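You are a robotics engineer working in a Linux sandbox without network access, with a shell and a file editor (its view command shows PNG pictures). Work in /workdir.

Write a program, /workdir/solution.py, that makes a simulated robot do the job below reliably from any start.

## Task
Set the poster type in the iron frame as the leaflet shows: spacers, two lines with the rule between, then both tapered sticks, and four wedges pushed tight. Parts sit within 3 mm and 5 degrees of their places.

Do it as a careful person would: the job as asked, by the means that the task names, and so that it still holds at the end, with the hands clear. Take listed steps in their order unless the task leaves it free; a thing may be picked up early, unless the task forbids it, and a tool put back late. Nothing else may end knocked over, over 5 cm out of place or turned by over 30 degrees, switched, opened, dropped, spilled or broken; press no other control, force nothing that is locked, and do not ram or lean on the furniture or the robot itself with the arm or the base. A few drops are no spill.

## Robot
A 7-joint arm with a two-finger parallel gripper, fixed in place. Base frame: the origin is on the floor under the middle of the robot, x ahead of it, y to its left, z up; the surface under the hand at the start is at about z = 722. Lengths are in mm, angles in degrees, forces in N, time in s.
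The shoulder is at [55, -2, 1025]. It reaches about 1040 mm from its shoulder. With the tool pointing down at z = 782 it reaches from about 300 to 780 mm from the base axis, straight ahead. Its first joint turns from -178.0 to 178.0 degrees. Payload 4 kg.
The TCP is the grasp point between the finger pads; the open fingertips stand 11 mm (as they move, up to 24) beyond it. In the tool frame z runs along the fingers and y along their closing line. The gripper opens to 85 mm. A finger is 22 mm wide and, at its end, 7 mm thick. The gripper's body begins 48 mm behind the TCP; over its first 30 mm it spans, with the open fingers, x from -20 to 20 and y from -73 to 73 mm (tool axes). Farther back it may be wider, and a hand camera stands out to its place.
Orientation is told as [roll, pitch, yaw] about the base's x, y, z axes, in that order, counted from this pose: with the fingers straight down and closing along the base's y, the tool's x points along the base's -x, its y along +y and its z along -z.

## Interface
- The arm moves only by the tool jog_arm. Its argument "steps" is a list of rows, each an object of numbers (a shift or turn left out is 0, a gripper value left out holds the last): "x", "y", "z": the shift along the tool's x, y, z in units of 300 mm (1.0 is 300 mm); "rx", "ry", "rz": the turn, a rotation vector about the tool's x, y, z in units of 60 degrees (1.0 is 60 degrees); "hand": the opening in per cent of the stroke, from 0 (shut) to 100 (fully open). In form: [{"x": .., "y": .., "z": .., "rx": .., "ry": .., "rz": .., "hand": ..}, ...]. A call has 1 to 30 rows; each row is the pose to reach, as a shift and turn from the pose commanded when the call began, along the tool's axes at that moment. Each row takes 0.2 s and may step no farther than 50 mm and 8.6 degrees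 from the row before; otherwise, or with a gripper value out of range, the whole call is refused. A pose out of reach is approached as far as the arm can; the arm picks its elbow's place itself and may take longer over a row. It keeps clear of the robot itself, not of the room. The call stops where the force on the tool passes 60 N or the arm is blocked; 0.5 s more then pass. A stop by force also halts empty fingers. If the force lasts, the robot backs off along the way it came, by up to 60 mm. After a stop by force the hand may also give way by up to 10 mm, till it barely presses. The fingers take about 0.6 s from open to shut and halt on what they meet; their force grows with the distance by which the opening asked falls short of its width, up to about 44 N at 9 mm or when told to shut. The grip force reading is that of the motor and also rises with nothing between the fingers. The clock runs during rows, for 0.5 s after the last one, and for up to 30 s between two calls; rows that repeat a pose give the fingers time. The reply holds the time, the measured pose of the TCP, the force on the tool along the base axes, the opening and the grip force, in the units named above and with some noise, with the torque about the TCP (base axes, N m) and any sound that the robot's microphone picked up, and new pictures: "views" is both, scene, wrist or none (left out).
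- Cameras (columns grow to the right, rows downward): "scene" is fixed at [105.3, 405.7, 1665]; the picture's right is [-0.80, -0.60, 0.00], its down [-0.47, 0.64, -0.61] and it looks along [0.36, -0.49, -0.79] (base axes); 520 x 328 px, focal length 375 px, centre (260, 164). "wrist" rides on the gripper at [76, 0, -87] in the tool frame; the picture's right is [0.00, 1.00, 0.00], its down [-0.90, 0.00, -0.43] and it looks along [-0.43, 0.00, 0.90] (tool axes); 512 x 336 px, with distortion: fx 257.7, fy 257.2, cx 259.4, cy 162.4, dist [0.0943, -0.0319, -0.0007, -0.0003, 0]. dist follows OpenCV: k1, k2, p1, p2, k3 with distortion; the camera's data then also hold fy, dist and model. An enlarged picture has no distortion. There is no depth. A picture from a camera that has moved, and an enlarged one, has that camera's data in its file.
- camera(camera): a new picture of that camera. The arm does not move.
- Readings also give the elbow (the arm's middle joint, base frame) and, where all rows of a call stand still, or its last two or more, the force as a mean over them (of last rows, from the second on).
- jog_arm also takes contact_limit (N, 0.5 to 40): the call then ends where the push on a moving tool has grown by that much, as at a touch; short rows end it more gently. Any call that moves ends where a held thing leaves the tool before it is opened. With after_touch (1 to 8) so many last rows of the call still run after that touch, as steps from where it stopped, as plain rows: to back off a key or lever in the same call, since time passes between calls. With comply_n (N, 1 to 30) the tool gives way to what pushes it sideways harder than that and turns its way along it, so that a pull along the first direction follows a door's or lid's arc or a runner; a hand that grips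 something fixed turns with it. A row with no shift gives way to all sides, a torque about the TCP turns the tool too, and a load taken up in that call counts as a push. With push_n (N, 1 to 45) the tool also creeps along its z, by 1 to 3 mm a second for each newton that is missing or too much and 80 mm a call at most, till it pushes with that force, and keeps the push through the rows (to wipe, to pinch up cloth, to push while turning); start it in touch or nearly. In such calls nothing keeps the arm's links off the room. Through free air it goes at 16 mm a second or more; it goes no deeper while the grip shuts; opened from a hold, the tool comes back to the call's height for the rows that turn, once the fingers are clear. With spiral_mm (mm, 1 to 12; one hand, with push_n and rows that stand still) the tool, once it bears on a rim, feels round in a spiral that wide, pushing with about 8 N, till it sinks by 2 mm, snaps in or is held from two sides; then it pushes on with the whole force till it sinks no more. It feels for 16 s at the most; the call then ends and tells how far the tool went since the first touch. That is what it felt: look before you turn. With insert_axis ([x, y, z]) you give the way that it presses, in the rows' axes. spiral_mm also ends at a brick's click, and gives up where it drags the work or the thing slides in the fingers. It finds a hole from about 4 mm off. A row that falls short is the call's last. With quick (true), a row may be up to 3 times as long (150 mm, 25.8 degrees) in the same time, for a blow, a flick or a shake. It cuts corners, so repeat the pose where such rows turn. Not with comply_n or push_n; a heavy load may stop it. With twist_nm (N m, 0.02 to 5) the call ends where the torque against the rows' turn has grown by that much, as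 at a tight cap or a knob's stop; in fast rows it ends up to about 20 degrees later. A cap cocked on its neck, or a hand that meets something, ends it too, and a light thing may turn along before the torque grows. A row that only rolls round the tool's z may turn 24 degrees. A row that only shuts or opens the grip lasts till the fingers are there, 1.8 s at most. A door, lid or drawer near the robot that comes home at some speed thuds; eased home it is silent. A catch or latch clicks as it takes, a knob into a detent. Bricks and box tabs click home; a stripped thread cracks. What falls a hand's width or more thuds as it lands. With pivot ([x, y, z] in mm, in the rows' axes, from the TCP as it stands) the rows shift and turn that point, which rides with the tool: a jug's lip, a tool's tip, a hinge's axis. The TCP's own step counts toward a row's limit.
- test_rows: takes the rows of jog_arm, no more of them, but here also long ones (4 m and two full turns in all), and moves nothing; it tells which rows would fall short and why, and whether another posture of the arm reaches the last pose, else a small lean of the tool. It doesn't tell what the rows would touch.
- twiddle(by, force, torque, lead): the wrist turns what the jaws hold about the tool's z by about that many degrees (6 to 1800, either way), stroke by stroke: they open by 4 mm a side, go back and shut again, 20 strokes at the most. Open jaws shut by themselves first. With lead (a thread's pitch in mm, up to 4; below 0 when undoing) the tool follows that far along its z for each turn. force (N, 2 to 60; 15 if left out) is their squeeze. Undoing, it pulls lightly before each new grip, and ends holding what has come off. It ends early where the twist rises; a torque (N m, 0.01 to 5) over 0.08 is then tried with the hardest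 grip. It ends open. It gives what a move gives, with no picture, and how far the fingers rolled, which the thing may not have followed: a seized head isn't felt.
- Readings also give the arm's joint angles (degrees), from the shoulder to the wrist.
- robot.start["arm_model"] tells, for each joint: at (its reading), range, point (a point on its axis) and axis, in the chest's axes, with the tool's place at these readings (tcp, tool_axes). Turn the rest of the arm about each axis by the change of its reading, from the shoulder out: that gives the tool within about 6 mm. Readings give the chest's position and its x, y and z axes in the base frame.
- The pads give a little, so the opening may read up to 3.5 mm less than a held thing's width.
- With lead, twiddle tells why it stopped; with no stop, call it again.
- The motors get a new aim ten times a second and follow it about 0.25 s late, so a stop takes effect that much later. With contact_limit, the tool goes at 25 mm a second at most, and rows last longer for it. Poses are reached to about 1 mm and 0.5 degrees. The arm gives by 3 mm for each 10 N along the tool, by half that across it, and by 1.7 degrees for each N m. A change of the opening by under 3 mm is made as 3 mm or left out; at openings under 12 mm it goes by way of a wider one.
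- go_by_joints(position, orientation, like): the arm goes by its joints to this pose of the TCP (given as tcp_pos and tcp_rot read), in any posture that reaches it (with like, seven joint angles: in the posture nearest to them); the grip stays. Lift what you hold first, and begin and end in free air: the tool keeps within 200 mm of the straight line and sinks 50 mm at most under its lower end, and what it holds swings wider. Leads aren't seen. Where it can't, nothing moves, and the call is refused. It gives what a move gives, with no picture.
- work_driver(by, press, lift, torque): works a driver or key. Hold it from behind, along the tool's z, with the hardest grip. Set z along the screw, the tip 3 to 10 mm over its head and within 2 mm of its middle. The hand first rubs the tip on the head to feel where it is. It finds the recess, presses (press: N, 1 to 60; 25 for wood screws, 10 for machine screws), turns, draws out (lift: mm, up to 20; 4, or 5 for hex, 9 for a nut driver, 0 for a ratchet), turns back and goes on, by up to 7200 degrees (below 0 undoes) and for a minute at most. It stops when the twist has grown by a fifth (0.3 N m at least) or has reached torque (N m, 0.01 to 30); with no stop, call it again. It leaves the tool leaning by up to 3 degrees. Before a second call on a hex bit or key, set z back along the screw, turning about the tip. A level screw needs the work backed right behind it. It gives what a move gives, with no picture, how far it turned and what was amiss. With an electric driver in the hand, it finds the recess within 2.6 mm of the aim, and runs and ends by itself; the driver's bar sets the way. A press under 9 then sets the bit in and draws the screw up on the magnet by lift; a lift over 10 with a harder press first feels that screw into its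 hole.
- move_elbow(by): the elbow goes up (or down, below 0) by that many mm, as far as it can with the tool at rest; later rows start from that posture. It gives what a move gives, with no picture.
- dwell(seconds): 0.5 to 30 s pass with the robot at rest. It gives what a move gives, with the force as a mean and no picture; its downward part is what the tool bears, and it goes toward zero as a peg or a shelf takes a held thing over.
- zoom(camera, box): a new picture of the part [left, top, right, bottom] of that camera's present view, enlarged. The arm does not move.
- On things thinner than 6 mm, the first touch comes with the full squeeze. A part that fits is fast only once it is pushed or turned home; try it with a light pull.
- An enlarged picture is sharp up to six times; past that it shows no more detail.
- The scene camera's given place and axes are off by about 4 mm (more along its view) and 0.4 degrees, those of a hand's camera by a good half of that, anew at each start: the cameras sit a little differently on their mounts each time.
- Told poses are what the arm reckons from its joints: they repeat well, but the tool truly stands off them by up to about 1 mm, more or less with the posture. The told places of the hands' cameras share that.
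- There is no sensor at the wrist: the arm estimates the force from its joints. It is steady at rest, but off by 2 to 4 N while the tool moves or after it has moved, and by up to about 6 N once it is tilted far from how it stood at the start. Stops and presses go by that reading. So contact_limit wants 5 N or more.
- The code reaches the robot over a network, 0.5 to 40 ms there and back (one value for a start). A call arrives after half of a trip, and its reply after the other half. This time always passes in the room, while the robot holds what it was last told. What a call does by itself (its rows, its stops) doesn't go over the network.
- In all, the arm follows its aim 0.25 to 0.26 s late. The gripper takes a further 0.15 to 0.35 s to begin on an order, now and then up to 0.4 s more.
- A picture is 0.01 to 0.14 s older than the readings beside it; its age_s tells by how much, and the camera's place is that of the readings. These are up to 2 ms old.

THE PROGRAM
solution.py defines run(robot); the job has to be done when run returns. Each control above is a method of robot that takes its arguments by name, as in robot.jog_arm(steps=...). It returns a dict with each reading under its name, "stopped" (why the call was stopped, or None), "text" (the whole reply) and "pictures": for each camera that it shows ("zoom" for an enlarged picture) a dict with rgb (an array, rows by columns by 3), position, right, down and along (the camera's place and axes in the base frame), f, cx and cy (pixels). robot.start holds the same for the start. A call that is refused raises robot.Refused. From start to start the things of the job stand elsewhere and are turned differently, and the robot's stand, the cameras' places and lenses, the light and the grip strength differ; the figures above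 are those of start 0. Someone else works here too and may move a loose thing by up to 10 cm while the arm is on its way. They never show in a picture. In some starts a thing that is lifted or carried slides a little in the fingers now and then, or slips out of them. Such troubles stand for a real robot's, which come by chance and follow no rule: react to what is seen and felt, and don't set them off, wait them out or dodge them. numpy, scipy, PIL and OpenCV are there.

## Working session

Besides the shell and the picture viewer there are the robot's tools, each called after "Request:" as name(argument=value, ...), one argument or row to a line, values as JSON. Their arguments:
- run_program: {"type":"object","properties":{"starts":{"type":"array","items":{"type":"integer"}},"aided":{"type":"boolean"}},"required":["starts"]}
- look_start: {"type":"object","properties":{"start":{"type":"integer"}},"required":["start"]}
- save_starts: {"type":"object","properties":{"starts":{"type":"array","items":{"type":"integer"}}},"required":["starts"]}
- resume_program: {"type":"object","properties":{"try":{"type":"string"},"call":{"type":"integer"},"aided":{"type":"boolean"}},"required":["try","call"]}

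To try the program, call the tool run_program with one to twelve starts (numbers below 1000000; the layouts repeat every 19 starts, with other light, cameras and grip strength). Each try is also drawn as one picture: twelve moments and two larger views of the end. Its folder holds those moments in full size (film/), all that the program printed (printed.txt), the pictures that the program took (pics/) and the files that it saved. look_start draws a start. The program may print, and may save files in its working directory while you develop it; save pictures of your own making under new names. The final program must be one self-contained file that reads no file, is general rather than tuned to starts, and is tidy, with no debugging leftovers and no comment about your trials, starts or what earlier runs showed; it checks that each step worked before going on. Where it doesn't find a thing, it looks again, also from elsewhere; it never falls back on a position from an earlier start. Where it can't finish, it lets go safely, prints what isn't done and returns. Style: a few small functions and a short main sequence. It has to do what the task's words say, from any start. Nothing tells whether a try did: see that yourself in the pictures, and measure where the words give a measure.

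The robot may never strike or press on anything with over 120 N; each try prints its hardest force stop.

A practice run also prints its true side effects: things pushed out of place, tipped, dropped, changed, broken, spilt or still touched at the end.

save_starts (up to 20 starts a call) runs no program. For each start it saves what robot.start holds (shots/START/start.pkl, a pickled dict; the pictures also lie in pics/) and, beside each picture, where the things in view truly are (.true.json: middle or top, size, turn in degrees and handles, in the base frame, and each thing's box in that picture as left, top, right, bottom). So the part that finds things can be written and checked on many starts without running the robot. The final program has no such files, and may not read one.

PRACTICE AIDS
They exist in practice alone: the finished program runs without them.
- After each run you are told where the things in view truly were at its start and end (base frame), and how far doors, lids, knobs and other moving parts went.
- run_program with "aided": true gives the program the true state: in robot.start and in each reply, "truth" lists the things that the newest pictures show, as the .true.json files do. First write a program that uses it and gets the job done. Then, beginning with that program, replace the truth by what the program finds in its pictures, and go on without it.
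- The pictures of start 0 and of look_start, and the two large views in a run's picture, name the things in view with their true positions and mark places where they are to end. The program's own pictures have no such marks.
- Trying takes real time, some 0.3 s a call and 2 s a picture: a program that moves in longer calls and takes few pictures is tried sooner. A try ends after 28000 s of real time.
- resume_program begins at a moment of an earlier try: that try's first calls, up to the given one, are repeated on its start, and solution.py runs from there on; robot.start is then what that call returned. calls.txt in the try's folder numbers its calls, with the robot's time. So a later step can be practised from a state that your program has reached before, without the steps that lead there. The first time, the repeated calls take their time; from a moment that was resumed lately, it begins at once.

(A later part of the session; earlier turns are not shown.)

```bash
cd /workdir && sed -n 1,400p src/g_job.py
```

```text
# ---------------------------------------------------------------- finding things

STONE_HEIGHT = 24
TABLE = 1140, 600
SEARCH_ORDER = ['stick', 'wide wedge', 'narrow wedge', '&', 'N', 'K', 'C', 'A', 'Y', 'L', 'I',
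                'long spacer', 'rule', 'short spacer']


@dataclass(eq=False)
class Part:
    kind: str
    place: np.ndarray
    sure: bool = True  # nothing has happened to it since it was measured

    def stands(self):
        return self.sure and tilt(self.place) < 4


class Shop:
    """The arm, and what is known of the things on the table."""

    def __init__(self, robot):
        self.arm = Arm(robot)
        self.frame = self.leaflet = None
        self.loose = []     # the parts that are still to be set
        self.placed = {}    # index of the slot: pose
        self.seen = {}      # index of the slot: whether the part showed there in the last picture
        self.scores = {}
        self.load = None    # the grip in which a part is held

    def on_table(self, x=0, y=0, yaw=0):
        return self.frame @ pose(x, y, -STONE_HEIGHT, yaw)

    def fixtures(self):
        return ([(STONE, self.on_table()), (LEAFLET, self.leaflet)] + [(wall, self.frame) for wall in WALLS]
                + [(SHAPES[SLOTS[index].kind], place) for index, place in self.placed.items()])

    def obstacles(self, but=()):
        return self.fixtures() + [(SHAPES[part.kind], part.place) for part in self.loose if part not in but]

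    def ground(self, near, part):
        return Ground(pose(*near[:2, 3], self.on_table()[2, 3]), self.obstacles(but=[part]))

    def raised(self, hand):
        """The pose at the height where the hand and its load pass over all the parts."""
        tops = [apply(part.place, SHAPES[part.kind].corners)[:, 2].max() for part in self.loose if not part.stands()]
        hang = 38
        if self.load:
            hang = max(hang, hand[2, 3] - apply(hand @ self.load.held, SHAPES[self.load.slot.kind].corners)[:, 2].min())
        return shifted(hand, UP * (max(tops + [self.frame[2, 3] + 23]) + 11 + hang - hand[2, 3]))


def find_frame(arm):
    """The frame's rough pose: found by the scene camera, confirmed by the hand's."""
    floor = pose(300, 0, 722 + STONE_HEIGHT)
    for aside in (None, -60, 110):
        if aside is not None:
            arm.unwind(pose(*arm.shoulder, aside) @ pose(380, 0, 30, 180))
        score, frame = match([arm.look('scene')], FRAME, floor, (1200, 1400), 5.0)[0]
        if score < 0.55:
            continue
        if frame[:3, 1] @ (frame[:3, 3] - arm.shoulder) < 0:
            frame = frame @ pose(yaw=180)
        arm.unwind(frame @ pose(0, -20, 280, 270))
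        score, frame = match([arm.look()], FRAME, frame, (120, 120), 1.5, range(-8, 9))[0]
        if score > 0.6:
            return frame
    raise Mishap('the frame was not found')


def feel_floor(arm, frame):
    arm.glide(frame @ pose(0, 0, tip(0) + 14, 270), 0)
    if not arm.feel(shifted(arm.hand, -24 * UP)):
        raise Mishap("the frame's floor was not felt")
    return shifted(frame, UP * (arm.hand[2, 3] - tip(0) - frame[2, 3]))


def rivets_in(picture, frame, doubt):
    """(picture, rivet, where it seems to be) for each rivet that shows."""
    fits = [(rivet, *fit(picture, RIVET, pose(*point), (doubt, doubt)))
            for rivet, point in enumerate(apply(frame, RIVETS)) if picture.worth(point) > 0.1]
    return [(picture, rivet, place[:3, 3]) for rivet, score, place in fits if score > 0.5]


def measure_frame(shop):
    """Finds the frame exactly, and the hand camera's true mount with it, from the rivets seen from three sides."""
    arm = shop.arm
    frame = feel_floor(arm, find_frame(arm))
    pictures = []
    for yaw, side in ((180, 113), (270, 91), (360, 113)):
        for back, height in ((30 + side, 84), (30 - side, 84), (55 - side, 220)):
            arm.glide(frame @ pose(yaw=yaw) @ pose(back, 0, height), 85)
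            pictures.append(arm.look())
    for doubt in (10, 4):
        sightings = [sighting for picture in pictures for sighting in rivets_in(picture, frame, doubt)]
        arm.mount, frame, error = calibrate(sightings, arm.mount, frame)
        for picture in pictures:
            picture.place = picture.hand @ arm.mount
    if len(sightings) < 12 or error > 1:
        raise Mishap("the frame's rivets were not measured")
    shop.frame = frame


def recognise(pictures, kind, centre, size, taken=(), count=1):
    """(score, pose) of the things of a kind that seem to stand within `size` around `centre`."""
    shape, found = SHAPES[kind], []
    length = np.ptp(shape.outline)
    for likeness, place in match(pictures, shape, centre, size, count=count, taken=taken):
        picture = max(pictures, key=lambda p: p.worth(apply(place, shape.corners)).mean())
        turns = (0, 180) if kind == 'N' else (0,)
        doubt = (2 + length / 20, 4, 0, 250 / length)
        contrast, place = max((fit(picture, shape, place @ pose(yaw=turn), doubt) for turn in turns), key=lambda f: f[0])
        found.append((likeness + contrast, place))
    return [(score, place) for score, place in found if score > (1.2 if len(kind) == 1 else 0.9)]


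def sweep(shop, side):
    """Pictures of the whole table, looking toward the right (side 0) or the left (side 1)."""
    arm, pictures = shop.arm, []
    for x in np.linspace(-470, 370, 7)[::1 - 2 * side]:
        arm.glide(arm.leaned(shop.frame @ pose(x, 20 - 50 * side, 250, 180 * side)), 85)
        pictures.append(arm.look())
    return pictures


def sightings(sweeps, kind, centre, size, taken, count):
    """Up to `count` poses where things of a kind stand, the best first."""
    places = []
    found = [sighting for pictures in sweeps for sighting in recognise(pictures, kind, centre, size, taken, count + 1)]
    for _, place in sorted(found, key=lambda sighting: -sighting[0]):
        if clearance(place[None, :3, 3], taken + [(SHAPES[kind], other) for other in places]) > 6:
            places.append(place)
    return places[:count]


def trace(shop, sweeps, part):
    """Looks for a part that is no longer as it was: anywhere on the table, and near where it was last."""
    taken = shop.obstacles(but=[other for other in shop.loose if not other.sure])
    standing = sightings(sweeps, part.kind, shop.on_table(-40, 40), TABLE, taken, 1)
    found = [search(sweeps[0] + sweeps[1], part.kind, place, doubt, shop.ground(place, part))
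             for place, doubt in [(part.place, 35)] + [(place, 5) for place in standing]]
    score, place = max(found, key=lambda sighting: sighting[0])
    if score > 0.2:
        part.place = place


def survey(shop):
    """Finds all that is not yet placed. The table is seen from two sides, as things may glare from one."""
    sweeps = sweep(shop, 0), sweep(shop, 1)
    score, leaflet = match(sweeps[0] + sweeps[1], LEAFLET, shop.on_table(0, 200), (400, 160))[0]
    if score > 0.6:
        shop.leaflet = leaflet
    if shop.leaflet is None:
        raise Mishap('the leaflet was not found')
    for part in shop.loose:
        places = part.stands() and sightings(sweeps, part.kind, part.place, (40, 40), shop.obstacles(but=[part]), 1)
        part.place, part.sure = places[0] if places else part.place, bool(places)
    wanted = Counter(slot.kind for index, slot in enumerate(SLOTS) if index not in shop.placed)
    wanted -= Counter(part.kind for part in shop.loose)
    for kind in sorted(wanted, key=SEARCH_ORDER.index):
        places = sightings(sweeps, kind, shop.on_table(-40, 40), TABLE, shop.obstacles(), wanted[kind])
        shop.loose += [Part(kind, place) for place in places]
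    for part in shop.loose:
        if not part.sure:
            trace(shop, sweeps, part)


# ---------------------------------------------------------------- taking parts

def leaflet_room(shop, path, balls=HAND_BALLS):
    return (clearance(apply(np.array(path), balls[:, :3]), [(LEAFLET, shop.leaflet)]) - balls[:, 3]).min()


def in_front(shop, hand):
    """The pose drawn back to in front of the leaflet, with the same twist."""
    point = hand[:3, 3] - shop.frame[:3, 1] * max(0, between(shop.frame, hand)[1, 3] - 10)
    return pose(*point, shop.arm.bearing(point) - shop.arm.bearing(hand[:3, 3])) @ shifted(hand, -hand[:3, 3])


def travel(shop, target, opening=None):
    """Goes over the things to the target, round the leaflet where it is in the way."""
    arm = shop.arm
    balls = np.r_[HAND_BALLS, [[-60, 0, -20, 30], [60, 0, -20, 30]]]
    leave, enter = in_front(shop, arm.hand), in_front(shop, target)
    for route in ([target], [leave, target], [enter, target], [leave, enter, target]):
        path = [hand for start, end in zip([arm.hand] + route, route) for hand in arm.line(start, end, 20)]
        if leaflet_room(shop, path, balls) > 15:
            break
    lift = max(shop.raised(hand)[2, 3] - hand[2, 3] for hand in path)
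    if lift > 8:
        route = [shifted(stop, lift * UP) for stop in [arm.hand] + route] + [target]
    for stop in route:
        arm.glide(stop, opening)


def look_round(shop, point):
    """Close pictures of a place from three sides."""
    arm, pictures = shop.arm, []
    for twist in sorted((60, 180, 300), reverse=arm.twist(arm.hand) > 180):
        view = shifted(shop.raised(pose(*point, arm.bearing(point) + twist) @ pose(20, 100)), 35 * UP)
        for back in range(0, 250, 25):
            hand = arm.leaned(shifted(view, -back * shop.frame[:3, 1]))
            if arm.reaches(hand) and leaflet_room(shop, [hand]) > 20:
                travel(shop, hand, 85)
                pictures.append(arm.look())
                break
    return pictures


def examine(shop, part):
    """Measures from close by how a part lies."""
    pictures = look_round(shop, apply(part.place, SHAPES[part.kind].corners).mean(0))
    if len(pictures) < 2:
        raise Mishap('it cannot be seen from close by')
    score, place = search(pictures, part.kind, part.place, 10, shop.ground(part.place, part))
    if score < 0.25:
        raise Mishap('it was not found')
    part.place, part.sure = place, True


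@dataclass
class Grip:
    slot: Slot
    hand: np.ndarray
    held: np.ndarray  # the part's pose in the hand
    width: float
    opening: float
    rest: np.ndarray  # the part's pose over a spot of the table, if it is set down from this grip
    final: bool       # the part can go from this grip into its slot


def width_at(shape, tips):
    """The width of a part between fingertips that stand at a pose in its axes."""
    if abs(tips[1, 1]) < 0.5:
        return np.ptp(shape.corners @ tips[:3, 1])
    return 2 * np.interp(tips[0, 3] - 11, *shape.outline[[3, 2]].T)


def hover(shop, hand):
    """The raised pose from which the hand comes down along its fingers."""
    return shop.raised(hand @ pose(z=max(35, (shop.frame[2, 3] + 72 - hand[2, 3]) / hand[2, 2])))


def flips(kind):
    return (0, 180) if kind in STRIPS + ('I',) else (0,)


def resting(kind, turn):
    """A part's pose with its middle over the origin and its lowest corner at height 0, once it is turned."""
    corners = apply(turn, SHAPES[kind].corners)
    return shifted(turn, -np.r_[corners[:, :2].mean(0), corners[:, 2].min()])


def turns_left(kind, rest):
    """The quarter turns that it takes to stand a part up. A long one is too long to grip by its ends: it goes by one."""
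    x, _, z = rest[2, :3].round()
    if z > 0:
        return 0
    if SOLIDS[kind].size[0] > 60:
        return 1 if x > 0 or x < 0 and kind in STRIPS else 2
    return 1 if z == 0 else 2


def final_grips(shop, slot):
    """(cost, fingertips' pose in the part's axes, rest) for the grips from which a part can go into its slot."""
    for flip, turn in itertools.product(flips(slot.kind), (0, 180)):
        twist = shop.arm.twist(shop.frame @ slot.entry @ slot.grip @ pose(yaw=turn))
        if 12 < twist < 348:
            yield abs(twist - 180) / 60, pose(yaw=flip) @ slot.grip @ pose(yaw=turn), pose()


def plain_grips(kind, rest):
    """The same for the grips, closing along y, that set a part down again on the side that it lies on."""
    length, _, height = np.ptp(apply(rest, SHAPES[kind].corners), axis=0)
    for x in (0, -30, 30) if length > 60 else (0,):
        yield 26 + abs(x) / 4, np.linalg.inv(rest) @ pose(x, 0, max(height - 8, height * 0.7)), rest
        for pitch in range(-50, 51, 5):
            low = max(min(4, height / 4) + 11 * abs(np.sin(np.radians(pitch))), height / 2 - 8)
            yield 20 + abs(pitch) / 3 + abs(x) / 4, np.linalg.inv(rest) @ pose(x, 0, low, 0, pitch), rest


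def turning_grips(kind, rest):
    """The same for the slanting grips that set it down a quarter turn on, slanting the other way."""
    length, _, height = np.ptp(apply(rest, SHAPES[kind].corners), axis=0)
    for side, pitch in itertools.product((-1, 1), (45,) if max(length, height) > 60 else (35, 45, 55)):
        sine, cosine = np.sin(np.radians(pitch)), np.cos(np.radians(pitch))
        x = max(min(4, length / 4) + 11 * cosine - length / 2, -8)
        z = max(min(4, height / 4) + 11 * sine, height / 2 - 8)
        tips, end = np.linalg.inv(rest) @ pose(side * x, 0, z, 0, side * pitch), resting(kind, pose(pitch=-90 * side) @ rest)
        if (apply(end @ tips @ pose(z=20), HAND_BALLS[:, :3])[:, 2] - HAND_BALLS[:, 3]).min() > 19:
            yield 35 + abs(pitch - 45) / 3, tips, end


@cache
def other_grips(kind, turn, flat):
    """The grips for a part that lies about as one of the quarter turns leaves it; only a flat one is turned."""
    rest = resting(kind, QUARTER_TURNS[turn])
    grips = [*plain_grips(kind, rest), *(turning_grips(kind, rest) if flat else ())]
    return [(cost + 100 * turns_left(kind, end), tips, end, False) for cost, tips, end in grips]


def grip_choices(shop, slot, place):
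    """(cost, fingertips' pose in the part's axes, rest, final) for the ways to take a part; the cheapest first."""
    choices = [(*grip, True) for grip in final_grips(shop, slot)] if tilt(place) < 4 else []
    for turn in np.flatnonzero(QUARTER_TURNS[:, 2, :3] @ place[2, :3] > 0.5):
        choices += other_grips(slot.kind, turn, slope(place) < 6)
    return sorted(choices, key=lambda choice: choice[0])


def hand_room(shop, hand, obstacles):
    """The least distance of the hand's body from the things and the table, and on its way there from the leaflet."""
    balls, above = apply(hand, HAND_BALLS[:, :3]), shop.raised(hand)
    gaps = np.minimum(clearance(balls, obstacles), balls[:, 2] - shop.on_table()[2, 3] - 12) - HAND_BALLS[:, 3]
    return min(gaps.min(), leaflet_room(shop, [hover(shop, hand)] + shop.arm.line(above, in_front(shop, above), 20)))


def choose_grip(shop, slot, part, limit=np.inf):
    """The cost and the best grip for a part; None for the grip if there is none that costs less than the limit."""
    arm, obstacles, best = shop.arm, shop.obstacles(but=[part]), (limit, None)
    for cost, tips, rest, final in grip_choices(shop, slot, part.place):
        if cost > best[0]:
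            break
        width = width_at(SHAPES[slot.kind], tips)
        centred = part.place @ tips @ pose(z=tip(min(width, 85)))
        if width > 60 or tilt(centred) > 58 or not arm.reaches(centred):
            continue
        if not (arm.reaches(hover(shop, centred)) and arm.reaches(shop.raised(centred))):
            continue
        for extra, spare, aside in ((0, 14, 0), (3, 7, 0), (12, 32, -13), (12, 32, 13)):
            hand = centred @ pose(0, aside)
            fingers, room = apply(hand, finger_points(width + spare)), hand_room(shop, hand, obstacles)
            gap = min(clearance(fingers, obstacles).min(), 3 * (fingers[:, 2].min() - shop.on_table()[2, 3]))
            total = cost + extra + abs(arm.twist(hand) - 180) / 60 + 12 * max(0, 3 - gap) + 4 * max(0, 12 - room)
            if total < best[0] and gap > -4 and room > -5:
                best = total, Grip(slot, hand, between(centred, part.place), width, width + spare, rest, final)
    return best


def approach(shop, slot, part):
    """Goes over a part and measures it from close by; gives the grip for it."""
    measured, seen_from = not part.stands(), None
    if not part.sure:
        examine(shop, part)
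    for _ in range(4):
        grip = choose_grip(shop, slot, part)[1]
        if grip is None:
            break
        above = hover(shop, grip.hand)
        if seen_from is not None and np.abs(numbers(between(seen_from, above))).max() < 12:
            return grip
        travel(shop, above, 85)
        if measured:
            return grip
        found = recognise([shop.arm.look()], part.kind, part.place, (50, 50))
        if not found:
            break
        part.place, seen_from = found[0][1], above
    part.sure = False
    raise Mishap('it was not found where it can be taken')


def take(shop, slot):
    """Lifts a part for the slot; one that has fallen comes first."""
    parts = [part for part in shop.loose if part.kind == slot.kind]
    if not parts:
        raise Mishap('it was not found')
    part = min(parts, key=lambda part: (part.stands(), choose_grip(shop, slot, part)[0]))
    arm, grip = shop.arm, approach(shop, slot, part)
    part.sure = False
    arm.arrive(grip.hand @ pose(z=24 / grip.hand[2, 2]), grip.opening)
    if arm.feel(grip.hand) and apart(arm.hand, grip.hand) > 3:
        raise Mishap('a finger met something')
    arm.fingers(0)
    if not (3 < arm.width and -6 < arm.width - grip.width < (2 if grip.final else 5)):
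        arm.fingers(grip.opening)
        raise Mishap('the grip missed')
    grip.held[[0, 2], 3] += between(arm.hand, grip.hand)[[0, 2], 3]
    grip.width = grip.width if grip.final else arm.width + 2
    shop.loose.remove(part)
    shop.load = grip
    arm.glide(shop.raised(arm.hand), step=20)


def holds(shop):
    return shop.load is not None and shop.arm.width > shop.load.width - 5


def check_hold(shop):
    """Measures whether and how far the part has slid in the fingers."""
    arm, held, shape = shop.arm, shop.load.held, SHAPES[shop.load.slot.kind]
    if not holds(shop):
        raise Mishap('it slipped out')
    picture, axes = arm.look(), abs(held[:3, :3])
    still = fit(picture, shape, arm.hand @ held, (0.7, 0.7, 0.7, 0.7))
    slid = fit(picture, shape, shifted(arm.hand @ held, -4 * UP), (*(6, 1, 6) @ axes, 1.5, *3 * axes[1, 1::-1]))
    if slid[0] > still[0] + 0.08:
        shop.load.held = between(arm.hand, slid[1])
    return still[0], slid[0], numbers(between(arm.hand, slid[1])) - numbers(held)
```

```bash
cd /workdir && sed -n 400,710p src/g_job.py; cat src/z_debug.py body_drop2.py
```

```text
def let_go(shop, spare):
    arm = shop.arm
    arm.fingers(shop.load.width + spare)
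    shop.load = None
    arm.glide(shop.raised(arm.hand), step=20)


def free_spots(shop):
    """Poses of the held part and of the hand for setting it down; first those where it can be taken on from."""
    arm, grip, obstacles, options = shop.arm, shop.load, shop.obstacles(), []
    body = np.r_[apply(np.linalg.inv(SOLIDS[grip.slot.kind].foot), SOLIDS[grip.slot.kind].points),
                 apply(np.linalg.inv(grip.held), finger_points(grip.width + 14))]
    for x, y, yaw in itertools.product(range(-460, 461, 30), range(-190, 91, 30), range(0, 360, 30)):
        place = shop.on_table(x, y, yaw) @ grip.rest
        hand = place @ np.linalg.inv(grip.held)
        if np.linalg.norm(place[:2, 3] - arm.shoulder[:2]) < 660 and arm.reaches(hand) and arm.reaches(shop.raised(hand)):
            points = apply(place, body)
            gap = min(clearance(points, obstacles).min(), apply(np.linalg.inv(shop.frame), points)[:, 1].min() + 250)
            if gap > 6:
                options.append((apart(hand, arm.hand) / 20 + abs(arm.twist(hand) - 180) / 20 - min(gap, 35), place, hand))
    for limit in (max(9, 100 * turns_left(grip.slot.kind, grip.rest) - 50), np.inf):
        for _, place, hand in sorted(options, key=lambda option: option[0]):
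            if hand_room(shop, hand, obstacles) > 5 and choose_grip(shop, grip.slot, Part(grip.slot.kind, place), limit)[1]:
                yield place, hand


def put_aside(shop):
    """Sets the part down on a free spot nearby."""
    arm, grip, tried = shop.arm, shop.load, []
    for place, hand in free_spots(shop):
        if any(apart(place, other) < 100 for other in tried):
            continue
        travel(shop, shop.raised(hand))
        arm.arrive(shifted(hand, 30 * UP))
        if not arm.feel(shifted(hand, -1 * UP)) or arm.hand[2, 3] < hand[2, 3] + 15:
            if not holds(shop):
                raise Mishap('it slipped out')
            on_end = np.ptp(apply(place, SHAPES[grip.slot.kind].corners)[:, 2]) > 60
            shop.loose.append(Part(grip.slot.kind, place, on_end or tilt(grip.hand @ grip.held) + tilt(place) < 4))
            return let_go(shop, 14)
        tried.append(place)
        arm.glide(shop.raised(hand), step=20)
    raise Mishap('there was no free spot to set it down')


# ---------------------------------------------------------------- setting parts

def level(place):
    return pose(*numbers(place)[:4])


def let_down(shop, slot):
    """Lowers the part at its entry till it hangs just over the floor, or over the frame's wall if it is a wedge."""
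    arm, grip, entry = shop.arm, shop.load, shop.frame @ slot.entry
    grip.held = min((grip.held @ pose(yaw=flip) for flip in flips(slot.kind)), key=lambda held: (
        np.linalg.norm(np.linalg.inv(held)[:2, 3] - slot.grip[:2, 3]) > 3, abs(arm.twist(entry @ np.linalg.inv(held)) - 180)))
    travel(shop, shop.raised(level(entry @ np.linalg.inv(grip.held))))
    check_hold(shop)
    height, highest = (13.5, 17.5) if 'wedge' in slot.kind else (2.5, 9)
    for nudge in (0, 2, -2, 4, -4):
        hand = level(entry @ np.linalg.inv(grip.held)) @ pose(nudge)
        arm.arrive(shifted(hand, 28 * UP))
        if not arm.feel(shifted(hand, height * UP)):
            return
        if arm.hand[2, 3] < hand[2, 3] + highest:
            return arm.glide(shifted(arm.hand, 2.5 * UP))
    raise Mishap('it met something on its way down')


def put_in(shop, slot):
    """Sets the part into the frame beside its neighbour; gives its pose there."""
    arm, axes = shop.arm, shop.frame[:3, :3]
    floor = (shop.frame @ slot.entry @ np.linalg.inv(shop.load.held))[2, 3]
    let_down(shop, slot)
    if slot.touch is not None:
        arm.feel(shifted(arm.hand, 14 * axes @ slot.touch))
    if arm.feel(shifted(arm.hand, (floor - 0.5 - arm.hand[2, 3]) * UP)) and (arm.hand @ shop.load.held)[2, 3] > shop.frame[2, 3] + 9:
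        raise Mishap('it did not reach the floor')
    if 'wedge' in slot.kind:
        missing = (shop.frame @ slot.home - arm.hand @ shop.load.held)[:3, 3] @ axes @ slot.push
        arm.feel(shifted(arm.hand, missing * axes @ (slot.push - 0.17 * slot.touch)))
    if not holds(shop):
        raise Mishap('it slipped out')
    place = level(arm.hand @ shop.load.held)
    place[2, 3] = shop.frame[2, 3]
    let_go(shop, 4.5)
    return place


def rear(kind, place, ahead):
    """How far behind its middle a part meets the shut fingers."""
    points = np.array(rim(SHAPES[kind].outline, 0, 1))[:, :3] @ place[:3, :3].T
    return -(points @ ahead)[abs(points @ np.cross(UP, ahead)) < 7].min()


def front(arm, ahead):
    """Where the edge of the shut fingertips stands along the way ahead."""
    return apply(arm.hand, [[0, 0, 3 - tip(0)]])[0] @ ahead + 11


def reach_down(shop, tips, width, opening):
    """Lowers the fingers so that their tips stand at a pose once they are shut to `width`."""
    arm = shop.arm
    hand = min((tips @ pose(0, 0, tip(width), turn) for turn in (0, 180)), key=lambda hand: abs(arm.twist(hand) - 180))
    travel(shop, shop.raised(hand), opening)
    arm.arrive(shifted(hand, (shop.frame[2, 3] + 26 - tips[2, 3]) * UP))
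    if arm.feel(hand):
        raise Mishap('the fingers found no room')
    arm.settle(hand)


def push(shop, index, way):
    """Pushes a part with the edge of the shut fingers till it is stopped, and notes where that was."""
    arm, slot, place = shop.arm, SLOTS[index], shop.placed[index]
    ahead, home = shop.frame[:3, :3] @ way, shop.frame @ slot.home
    goal = home[:3, 3] @ ahead - rear(slot.kind, home, ahead)
    start = place[:3, 3] - (rear(slot.kind, place, ahead) + 13.5) * ahead + (slot.tips if way is slot.push else 13.5) * UP
    reach_down(shop, pose(*start, np.degrees(np.arctan2(ahead[1], ahead[0]))), 0, 0)
    arm.feel(shifted(arm.hand, (goal - front(arm, ahead) + 14) * ahead))
    offset = (place - home)[:3, 3]
    shop.placed[index] = shifted(home, offset + (front(arm, ahead) - goal - offset @ ahead) * ahead)
    arm.follow([shifted(arm.hand, -2.5 * ahead)] * 2)
    arm.glide(shop.raised(arm.hand), step=20)


def inspect(shop, view=pose(0, 15, 170, 270), indices=None):
    """Measures the parts in the frame anew; strips only along their length, as they are felt across it."""
    travel(shop, shop.frame @ view, 85)
    picture = shop.arm.look()
    for index in indices or shop.placed:
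        kind, place = SLOTS[index].kind, shop.placed[index]
        near = fit(picture, SHAPES[kind], place, (3,) if kind in STRIPS else (3, 3, 0, 3))
        far = fit(picture, SHAPES[kind], place, (12, 12, 0, 12)) if near[0] < 0.4 and kind not in STRIPS else near
        score, found = far if far[0] > near[0] + 0.2 else near
        shop.seen[index] = score > 0.2
        shop.placed[index] = found if shop.seen[index] else place
        shop.scores[index] = score
    return picture


def miss(shop, index):
    """The shift from a part to its place, in the frame's axes."""
    return (SLOTS[index].home - between(shop.frame, shop.placed[index]))[:3, 3]


def seat(shop, index):
    """Pushes a part home till it is seen to be there."""
    slot = SLOTS[index]
    ways = [way for way in (slot.push, slot.touch) if way is not None]
    for _ in range(4):
        way = max(ways, key=lambda way: miss(shop, index) @ way)
        if miss(shop, index) @ way < 1.5:
            return
        push(shop, index, way)
        inspect(shop)
    raise Mishap('it does not go home')


def fetch(shop, slot):
    """Takes a part, and sets it down and takes it again till it is held so that it can go into its slot."""
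    for _ in range(6):
        take(shop, slot)
        if shop.load.final:
            return
        put_aside(shop)
    raise Mishap('it could not be stood up')


def set_part(shop, index):
    slot = SLOTS[index]
    if index not in shop.placed:
        fetch(shop, slot)
        shop.placed[index] = put_in(shop, slot)
    if 'wedge' in slot.kind:
        inspect(shop)
    else:
        seat(shop, index)


# ---------------------------------------------------------------- locking up

# A lock is tight where its wedges and its stick have gone against each other past the leaflet's places, where they
# only just touch. Each goes half of that way, so that all stay within their places' tolerance.
BITE = 1.5


def bites(shop, lock):
    """How far the stick, the narrow wedge and the wide wedge have gone past their places."""
    corner, side, *parts = lock
    picture = inspect(shop, corner @ pose(65, side * 25, 110), parts)
    shop.placed[parts[0]] = fit(picture, STICK_END, shop.placed[parts[0]], (4,))[1]
    return np.array([miss(shop, index) @ corner[:3, 0] for index in parts]) * [-1, 1, 1]


def pinch(shop, corner, side):
    """Pushes the narrow wedge tight with one finger while the other keeps the stick from sliding along with it."""
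    arm, width = shop.arm, 62.4 - 2 * BITE
    reach_down(shop, shop.frame @ corner @ pose(33.5, side * 34.3, 13.2, 90), width, width + 16)
    for opening in width - 3.2 * np.arange(1, 6):
        arm.follow([arm.hand], opening)
        if arm.width < width + 0.7:
            break
    arm.fingers(width + 9)
    arm.glide(shop.raised(arm.hand), step=20)


def drive(shop, index):
    """Takes a wedge by its ends and pushes it on, a little harder each time, till it is as far in as it may go."""
    arm, slot = shop.arm, SLOTS[index]
    ahead = shop.frame[:3, :3] @ slot.push
    goal = (shop.frame @ slot.home @ slot.grip)[:3, 3] @ ahead + BITE
    reach_down(shop, shifted(shop.frame @ slot.home, -(miss(shop, index) @ slot.push) * ahead) @ slot.grip, 42, 52)
    arm.fingers(0)
    for gain in (1, 1.5, 2, 2, 2):
        missing = goal - apply(arm.hand, [[0, 0, 3 - tip(42)]])[0] @ ahead
        if abs(missing) < 0.4 or abs(np.dot(arm.reply['wrist_force'], ahead)) > 25:
            break
        arm.follow([shifted(arm.hand, np.clip(gain * missing, -4, 4) * ahead)] * 2)
    arm.fingers(52)
    arm.glide(shop.raised(arm.hand), step=20)


def tighten(shop, lock, least):
    """Works on a lock where it needs it; tells whether it was tight already."""
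    corner, side, _, narrow_slot, wide_slot = lock
    stick, narrow, wide = bites(shop, lock)
    if narrow > 2.4:
        drive(shop, narrow_slot)
    elif stick + narrow < least or stick < -0.5:
        pinch(shop, corner, side)
    elif stick + wide < least or wide > 2.4:
        drive(shop, wide_slot)
    else:
        return True
    return False


def lock_up(shop):
    """Tightens the two locks in turn, as each slackens the other."""
    for least in np.linspace(2.2, 0.8, 10):
        if all([tighten(shop, lock, least) for lock in LOCKS]):
            return
    raise Mishap('the wedges do not stay tight')


# ---------------------------------------------------------------- the job

def free_hand(shop):
    """Lifts the hand and sets down what it still holds; notes where it lost a part."""
    arm, grip = shop.arm, shop.load
    if grip and not holds(shop):
        lost = pose(*(arm.hand @ grip.held)[:2, 3], shop.frame[2, 3] + 50)
        shop.loose.append(Part(grip.slot.kind, lost, False))
        shop.load = None
    if shop.frame is None:
        return arm.glide(shifted(arm.hand, max(0, 900 - arm.hand[2, 3]) * UP), step=20)
    arm.glide(shifted(arm.hand, max(0, shop.raised(arm.hand)[2, 3] - arm.hand[2, 3]) * UP), step=20)
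    if shop.load:
        put_aside(shop)


def insist(shop, name, step, *arguments):
    """Does a step; after a mishap, frees the hand, looks over the table and tries again."""
    for attempt in range(7):
        try:
            if attempt:
                free_hand(shop)
            if attempt and shop.leaflet is not None:
                inspect(shop)
                survey(shop)
            return step(shop, *arguments)
        except (Mishap, shop.arm.robot.Refused) as mishap:
            print(f'{name}: {mishap}')
    raise Mishap(f'gave up on the {name}')


def faults(shop):
    """What is not as the leaflet shows, by the last measurements."""
    for index, slot in enumerate(SLOTS):
        if index not in shop.placed:
            yield f'the {slot.kind} is not set'
        elif not shop.seen.get(index):
            yield f'the {slot.kind} is not seen in its place'
        elif np.linalg.norm(miss(shop, index)) > 3 or abs(heading(between(shop.frame @ slot.home, shop.placed[index]))) > 5:
            yield f'the {slot.kind} is out of its place'


def run(robot):
    shop = Shop(robot)
    try:
        insist(shop, 'frame', measure_frame)
        insist(shop, 'table', survey)
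        for index, slot in enumerate(SLOTS):
            insist(shop, slot.kind, set_part, index)
        insist(shop, 'locks', lock_up)
        inspect(shop)
    except Mishap as mishap:
        print(mishap)
        with suppress(Mishap, robot.Refused):
            free_hand(shop)
    print('; '.join(faults(shop)) or 'done')

# ======== development logging (not part of the final program)
import pickle as _pk, traceback as _tb, time as _tm
np.set_printoptions(suppress=True, precision=1, linewidth=250)
_LOG = []; _PICS = []; _S = {'n': 0, 'stack': [], 'shop': None}
def _log(*a): _LOG.append('  ' * len(_S['stack']) + ' '.join(str(x) for x in a))
def _fr(p):
    sh = _S['shop']
    return numbers(between(sh.frame, p) if sh is not None and sh.frame is not None else p)
def _show(x):
    if isinstance(x, np.ndarray) and x.shape == (4, 4): return str(_fr(x))
    if isinstance(x, Slot): return x.kind
    if isinstance(x, Part): return f'{x.kind}{_fr(x.place)}{x.sure}'
    if isinstance(x, Grip): return f'Grip({_fr(x.hand)} held={numbers(x.held)} w={x.width:.1f} o={x.opening:.0f} {x.final} up={x.rest[2,:3].round()})'
    if isinstance(x, (list, tuple)): return '[' + ','.join(_show(y) for y in x[:6]) + ']'
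    if isinstance(x, (float, np.floating)): return '%.2f' % x
    if isinstance(x, (str, int, np.ndarray, bool)) or x is None: return str(x)
    return ''
def _trace(name, args=True):
    if name not in globals(): return
    f = globals()[name]
    def g(*a, **k):
        if a and isinstance(a[0], Shop): _S['shop'] = a[0]
        _log('>', name, *[_show(x) for x in a if args]); _S['stack'].append(name)
        try: r = f(*a, **k)
        except Exception as e:
            _S['stack'].pop(); _log('!', name, repr(e)); raise
        _S['stack'].pop()
        if r is not None: _log('<', name, _show(r))
        if name == 'inspect': _log('  miss', *[f'{SLOTS[i].kind[:4]}{np.r_[-miss(a[0], i)[:2], numbers(between(a[0].frame @ SLOTS[i].home, a[0].placed[i]))[3]]}' for i in a[0].placed], 'scores', *[int(100*v) for v in a[0].scores.values()])
        if name == 'survey': _log('  loose', *[f'{p.kind}{_fr(p.place)[[0,1,3]]}{"" if p.sure else "?"}' for p in a[0].loose], 'leaflet', _fr(a[0].leaflet))
        if name == 'push': _log('  felt', miss(a[0], a[1])[:2])
        return r
    globals()[name] = g
for _n in 'find_frame feel_floor measure_frame survey approach take check_hold put_aside put_in push inspect set_part tighten free_hand examine trace search seat pinch drive bites lock_up'.split(): _trace(_n, _n not in ('bites','pinch'))
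_trace('calibrate', False)
class _Spy:
    def __init__(s, robot): s._r = robot; s.start = robot.start; s.Refused = robot.Refused
    def __getattr__(s, name):
        def call(**k):
            r = getattr(s._r, name)(**k); _S['n'] += 1
            h = pose(*r['tcp_pos'], *r['tcp_rot'][::-1]) if 'tcp_pos' in r else None
            if name == 'camera':
                sh = _S['shop']
                _PICS.append(dict(n=_S['n'], stack=list(_S['stack']), data=r['pictures'][k['camera']], truth=r.get('truth'), hand=_S.get('h'), load=sh and sh.load and sh.load.held.copy(), placed=sh and dict(sh.placed),
                                  loose=sh and [(p.kind, p.place, p.sure) for p in sh.loose], leaflet=sh and sh.leaflet, frame=sh and sh.frame, mount=sh and sh.arm.mount))
                _log(f"#{_S['n']} pic {len(_PICS) - 1}")
            else:
                _S['h'] = h
                extra = [f'{a}={b}' for a, b in r.items() if a.startswith('out of') or 'sound' in a or 'heard' in a]
                _log(f"#{_S['n']} t={r['clock']:.0f} {name[:4]}{len(k.get('steps', []))} {k.get('contact_limit', '')}", _fr(h), 'F', r.get('mean force', r['wrist_force']),
                     'w', r['width'], r['grasp_force'], 'j3', r['joint angles'][2], 'j7', r['joint angles'][6], 'e', int(r['elbow'][2]), (r['stopped'] or '').replace('the force on the tool changed by as much as was asked', 'TOUCH@').split('@')[0], *extra)
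            return r
        return call
_run = run
def run(robot):
    t0 = _tm.time()
    try: _run(_Spy(robot))
    except Exception: print(_tb.format_exc()[-700:])
    sh = _S['shop']
    print('calls', _S['n'], 'pics', len(_PICS), 'real', int(_tm.time() - t0))
    open('log.txt', 'w').write('\n'.join(_LOG))
    _pk.dump(dict(pics=_PICS, frame=sh.frame, placed=sh.placed, leaflet=sh.leaflet, mount=sh.arm.mount), open('keep.pkl', 'wb'))
_take=take; _D=dict(todo=None)
def take(shop,slot):
    _take(shop,slot); arm=shop.arm
    if _D['todo'] is None:
        _D['rng']=rng=np.random.default_rng(int(abs(shop.frame[0,3])*1000))
        _D['todo']={i for i in range(17) if rng.random()<(.7 if SLOTS[i].kind in STRIPS+('stick',) else .35)}
    i=[n for n,s in enumerate(SLOTS) if s is slot][0]; rng=_D['rng']
    if i not in _D['todo'] or not shop.load.final: return
    _D['todo'].remove(i)
    mode=rng.choice(['edge','part','in'],p=[.5,.25,.25])
    c=[p.place for p in shop.loose if -120<between(shop.frame,p.place)[1,3]<60 and np.hypot(*p.place[:2,3])<650]
    if mode=='part' and c: pt=c[rng.integers(len(c))][:3,3]+np.r_[rng.uniform(-25,25,2),0]
    elif mode=='in': pt=apply(shop.frame,[[rng.uniform(-100,100),rng.uniform(-80,60),0]])[0]
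    else:
        u=rng.uniform(-1,1); o=rng.uniform(-25,35); s=rng.choice([-1,1])
        pt=apply(shop.frame,[[s*(113+o),u*70,0]])[0]
    hand=shop.raised(pose(*pt,arm.bearing(pt)+rng.uniform(60,300)))
    if rng.random()<.5:
        d=shop.frame[:3,0]*rng.choice([-1,1])+shop.frame[:3,1]*rng.uniform(-.2,.2); d/=np.linalg.norm(d)
        travel(shop,shifted(hand,-50*d)); arm.follow(arm.line(arm.hand,shifted(hand,70*d),40),shop.load.width+8)
    else:
        travel(shop,hand); arm.fingers(shop.load.width+8)
    arm.glide(shifted(arm.hand,50*UP),0)
    raise Mishap('test drop')
```

```bash
cd /workdir && ls runs | tail -30; cat common.py t_rec.py t_dropset.py t_x4.py ed.py
```

```text
013_start41
013_start52
013_start54
014_start52
015_start52
016_start52
017_start100
017_start101
017_start102
017_start103
017_start104
017_start105
017_start106
017_start107
017_start108
017_start109
017_start110
017_start111
018_start112
018_start113
018_start114
018_start115
018_start116
018_start117
019_start118
019_start119
019_start120
019_start121
019_start122
019_start123
import pickle,time,sys,glob
from sol import *
from mont import mont
np.set_printoptions(suppress=True,precision=2,linewidth=200)
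KIND={'brass rule':'rule','tapered stick':'stick','ampersand block':'&'}
def kind(n): return KIND.get(n) or (n.split()[1].upper() if n.startswith('letter') else n)
def tpose(q): return pose(q['centre'][0],q['centre'][1],q['foot_top_z'][0],q['yaw'])
def draw(p,shape,place,im=None,col=(0,255,255),scale=1):
    if im is None: im=cv2.resize(np.clip(p.image,0,255).astype('u1'),None,fx=scale,fy=scale)
    for u in p.pixels(apply(place,shape.edges[shape.edges[:,2]>0,:3])): cv2.circle(im,(int((u[0]+.5)*scale),int((u[1]+.5)*scale)),0,col,-1)
    return im
def alltruth(d):
    T=[]
    for t,r in [('',d['start'])]+d['keep']:
        for q in r.get('truth',[]):
            k=kind(q['name'])
            if k in SHAPES and not any(k==a and np.linalg.norm(b[:2,3]-q['centre'][:2])<3 for a,b in T): T.append((k,tpose(q)))
    return T
def load(run): return pickle.load(open(f'runs/{run}/keep.pkl','rb'))
def pic_of(d,i): p=d['pics'][i]; return Picture(p['data'],p['hand'],d['mount'])
class FakeArm(Arm):
    def __init__(s,hand=None): s.shoulder=np.array([60.,0,1024.7]); s.hand=hand
def shop_of(d,i):
    p=d['pics'][i]; sh=Shop.__new__(Shop); sh.arm=FakeArm(p['hand']); sh.frame=d['frame']; sh.leaflet=p['leaflet'] if p['leaflet'] is not None else d['leaflet']
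    sh.loose=list(p['loose']); sh.placed=dict(p['placed']); sh.load=None; return sh
from common import *
import re
def story(run,only=None,maxn=99):
    d=load(run); F=d['frame']; log=open(f'runs/{run}/log.txt').read().split('\n'); pic=0; k=None; n=0; hot=False
    for li,l in enumerate(log):
        m=re.search(r'#\d+ pic (\d+)',l)
        if m: pic=int(m.group(1))
        s=l.strip()
        if l.startswith('> set_part'):
            idx=int(s.split()[-1]); 
            if k!=idx: hot=False; n=0
            k=idx; kd=SLOTS[k].kind
        if only is not None and k not in only or n>maxn: continue
        if l.startswith('! set_part'): print(run[4:],k,kd,s[10:60]); hot=True
        if not hot: continue
        if s.startswith('< search'):
            sc,v=re.match(r'< search \[([\d.na-]+),\[(.*?)\]',s).groups(); P=F@pose(*map(float,v.split()))
            kk=[x for x in log[:li] if '> search' in x][-1]; kk=[a for a in SHAPES if f'] {a} [' in kk][0]
            c=apply(P,[[0,0,SHAPES[kk].height/2]])[0]
            T=[q for p in d['pics'][max(0,pic-(2 if 'examine' in d['pics'][pic]['stack'] else 13)):pic+1] for q in p['truth'] or [] if kind(q['name'])==kk]
            q=min(T,key=lambda q:np.linalg.norm(q['centre']-c),default=None); n+=1
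            print('   ','exam' if 'examine' in d['pics'][pic]['stack'] else 'trace',pic,kk[:6],sc,'at',apply(np.linalg.inv(F),[c])[0].round(),'up',P[2,:3].round(1),q and f"err {np.linalg.norm(q['centre']-c):.0f} tilt {tilt(P):.0f}/{q['tilt']}")
        if s.startswith('< approach'):
            v=re.search(r'Grip\(\[(.*?)\].*(w=.*)\)',s); H=pose(*map(float,v.group(1).split())); w=[x for x in log[li:li+12] if 'jog_3' in x and 'w ' in x]
            print('       grip tilt %.0f'%tilt(H),v.group(2),'->',w and re.search(r'w (\S+)',w[-1]).group(1))
if __name__=='__main__': story(sys.argv[1],eval(sys.argv[2]) if sys.argv[2:] else None,int(sys.argv[3]) if sys.argv[3:] else 99)
from common import *
def cases():
    out=[]
    for run in sorted(glob.glob('runs/018_*')):
        d=load(run[5:]); groups={}
        for i,p in enumerate(d['pics']):
            s=[x for x in p['stack'] if x.startswith('drop')]
            if s: groups.setdefault(s[0],[]).append(i)
        for s,ids in groups.items():
            k,pt=s[5:].split('|'); pt=np.array(eval(pt))
            T=[q for i in ids for q in d['pics'][i]['truth'] if kind(q['name'])==k]
            q=min(T,key=lambda q:np.linalg.norm(q['centre'][:2]-pt[:2]),default=None)
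            out.append(dict(run=run[5:],kind=k,pt=pt,ids=ids,q=q,d=d))
    return out
if __name__=='__main__':
    C=cases(); ims=[]
    for n,c in enumerate(C):
        q=c['q']
        if q is None or q['tilt']<5 or q['centre'][2]<700: continue
        ps=[pic_of(c['d'],i) for i in c['ids']]; p=max(ps,key=lambda p:p.worth(np.array(q['centre'])))
        u=p.pixels(np.array(q['centre'],float)).astype(int); im=cv2.copyMakeBorder(c['d']['pics'][c['ids'][ps.index(p)]]['data']['rgb'],80,80,80,80,0)
        if not(0<=u[0]<512 and 0<=u[1]<336): continue
        im=cv2.resize(im[u[1]+15:u[1]+145,u[0]+15:u[0]+145],(195,195),interpolation=cv2.INTER_CUBIC); cv2.putText(im,f"{n} {c['kind'][:8]} {q['tilt']}",(2,12),0,.45,(255,255,0),1); ims.append(im)
    while len(ims)%8: ims.append(0*ims[0])
    cv2.imwrite('v/a.png',np.vstack([np.hstack(ims[i:i+8]) for i in range(0,len(ims),8)])[...,::-1]); print(len(C),len(ims))
from t_x2 import *
import sol
def job(n):
    c=C[n]
    if REF[n] is None: return None
    ps=[pic_of(c['d'],i) for i in c['ids']]; g=pose(*c['pt'][:2],722); G=sol.Ground(g,things_of(n))
    s,pl=sol.search(ps,c['kind'],g,35,G); e1=error(c['kind'],pl,REF[n][1])[0]
    s,pl=sol.search(ps,c['kind'],pl,8,G)
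    return s,pl,*error(c['kind'],pl,REF[n][1]),e1
if __name__=='__main__':
    t=time.time()
    with mp.Pool(2) as pool: R=pool.map(job,range(len(C)),1)
    pickle.dump(R,open('dropres.pkl','wb'))
    print('time',int(time.time()-t),'median',np.median([r[2] for r in R if r]).round(1),'bad:',*[f"{n}:{C[n]['kind'][:6]}({r[0]:.2f} e{r[4]:.0f}>{r[2]:.0f}{'F' if r[3] else ''})" for n,r in enumerate(R) if r and (r[2]>4.5 or r[3] or r[4]>20)])
    print(np.sort([r[0] for r in R if r]))
import re
class Src:
    def __init__(s,name): s.name='/workdir/src/'+name; s.t=open(s.name).read()
    def sub(s,a,b):
        assert s.t.count(a)==1,(s.t.count(a),a)
        s.t=s.t.replace(a,b); s.save()
    def func(s,name,new):
        i=re.search(r'^def '+name+r'\(',s.t,re.M).start()
        m=re.compile(r'\n\n\n(?=\S)').search(s.t,i); j=m.start() if m else len(s.t.rstrip('\n'))
        s.t=s.t[:i]+new.strip('\n')+s.t[j:] if new.strip() else s.t[:i]+s.t[j+3:]
        s.save()
    def save(s): open(s.name,'w').write(s.t)
```

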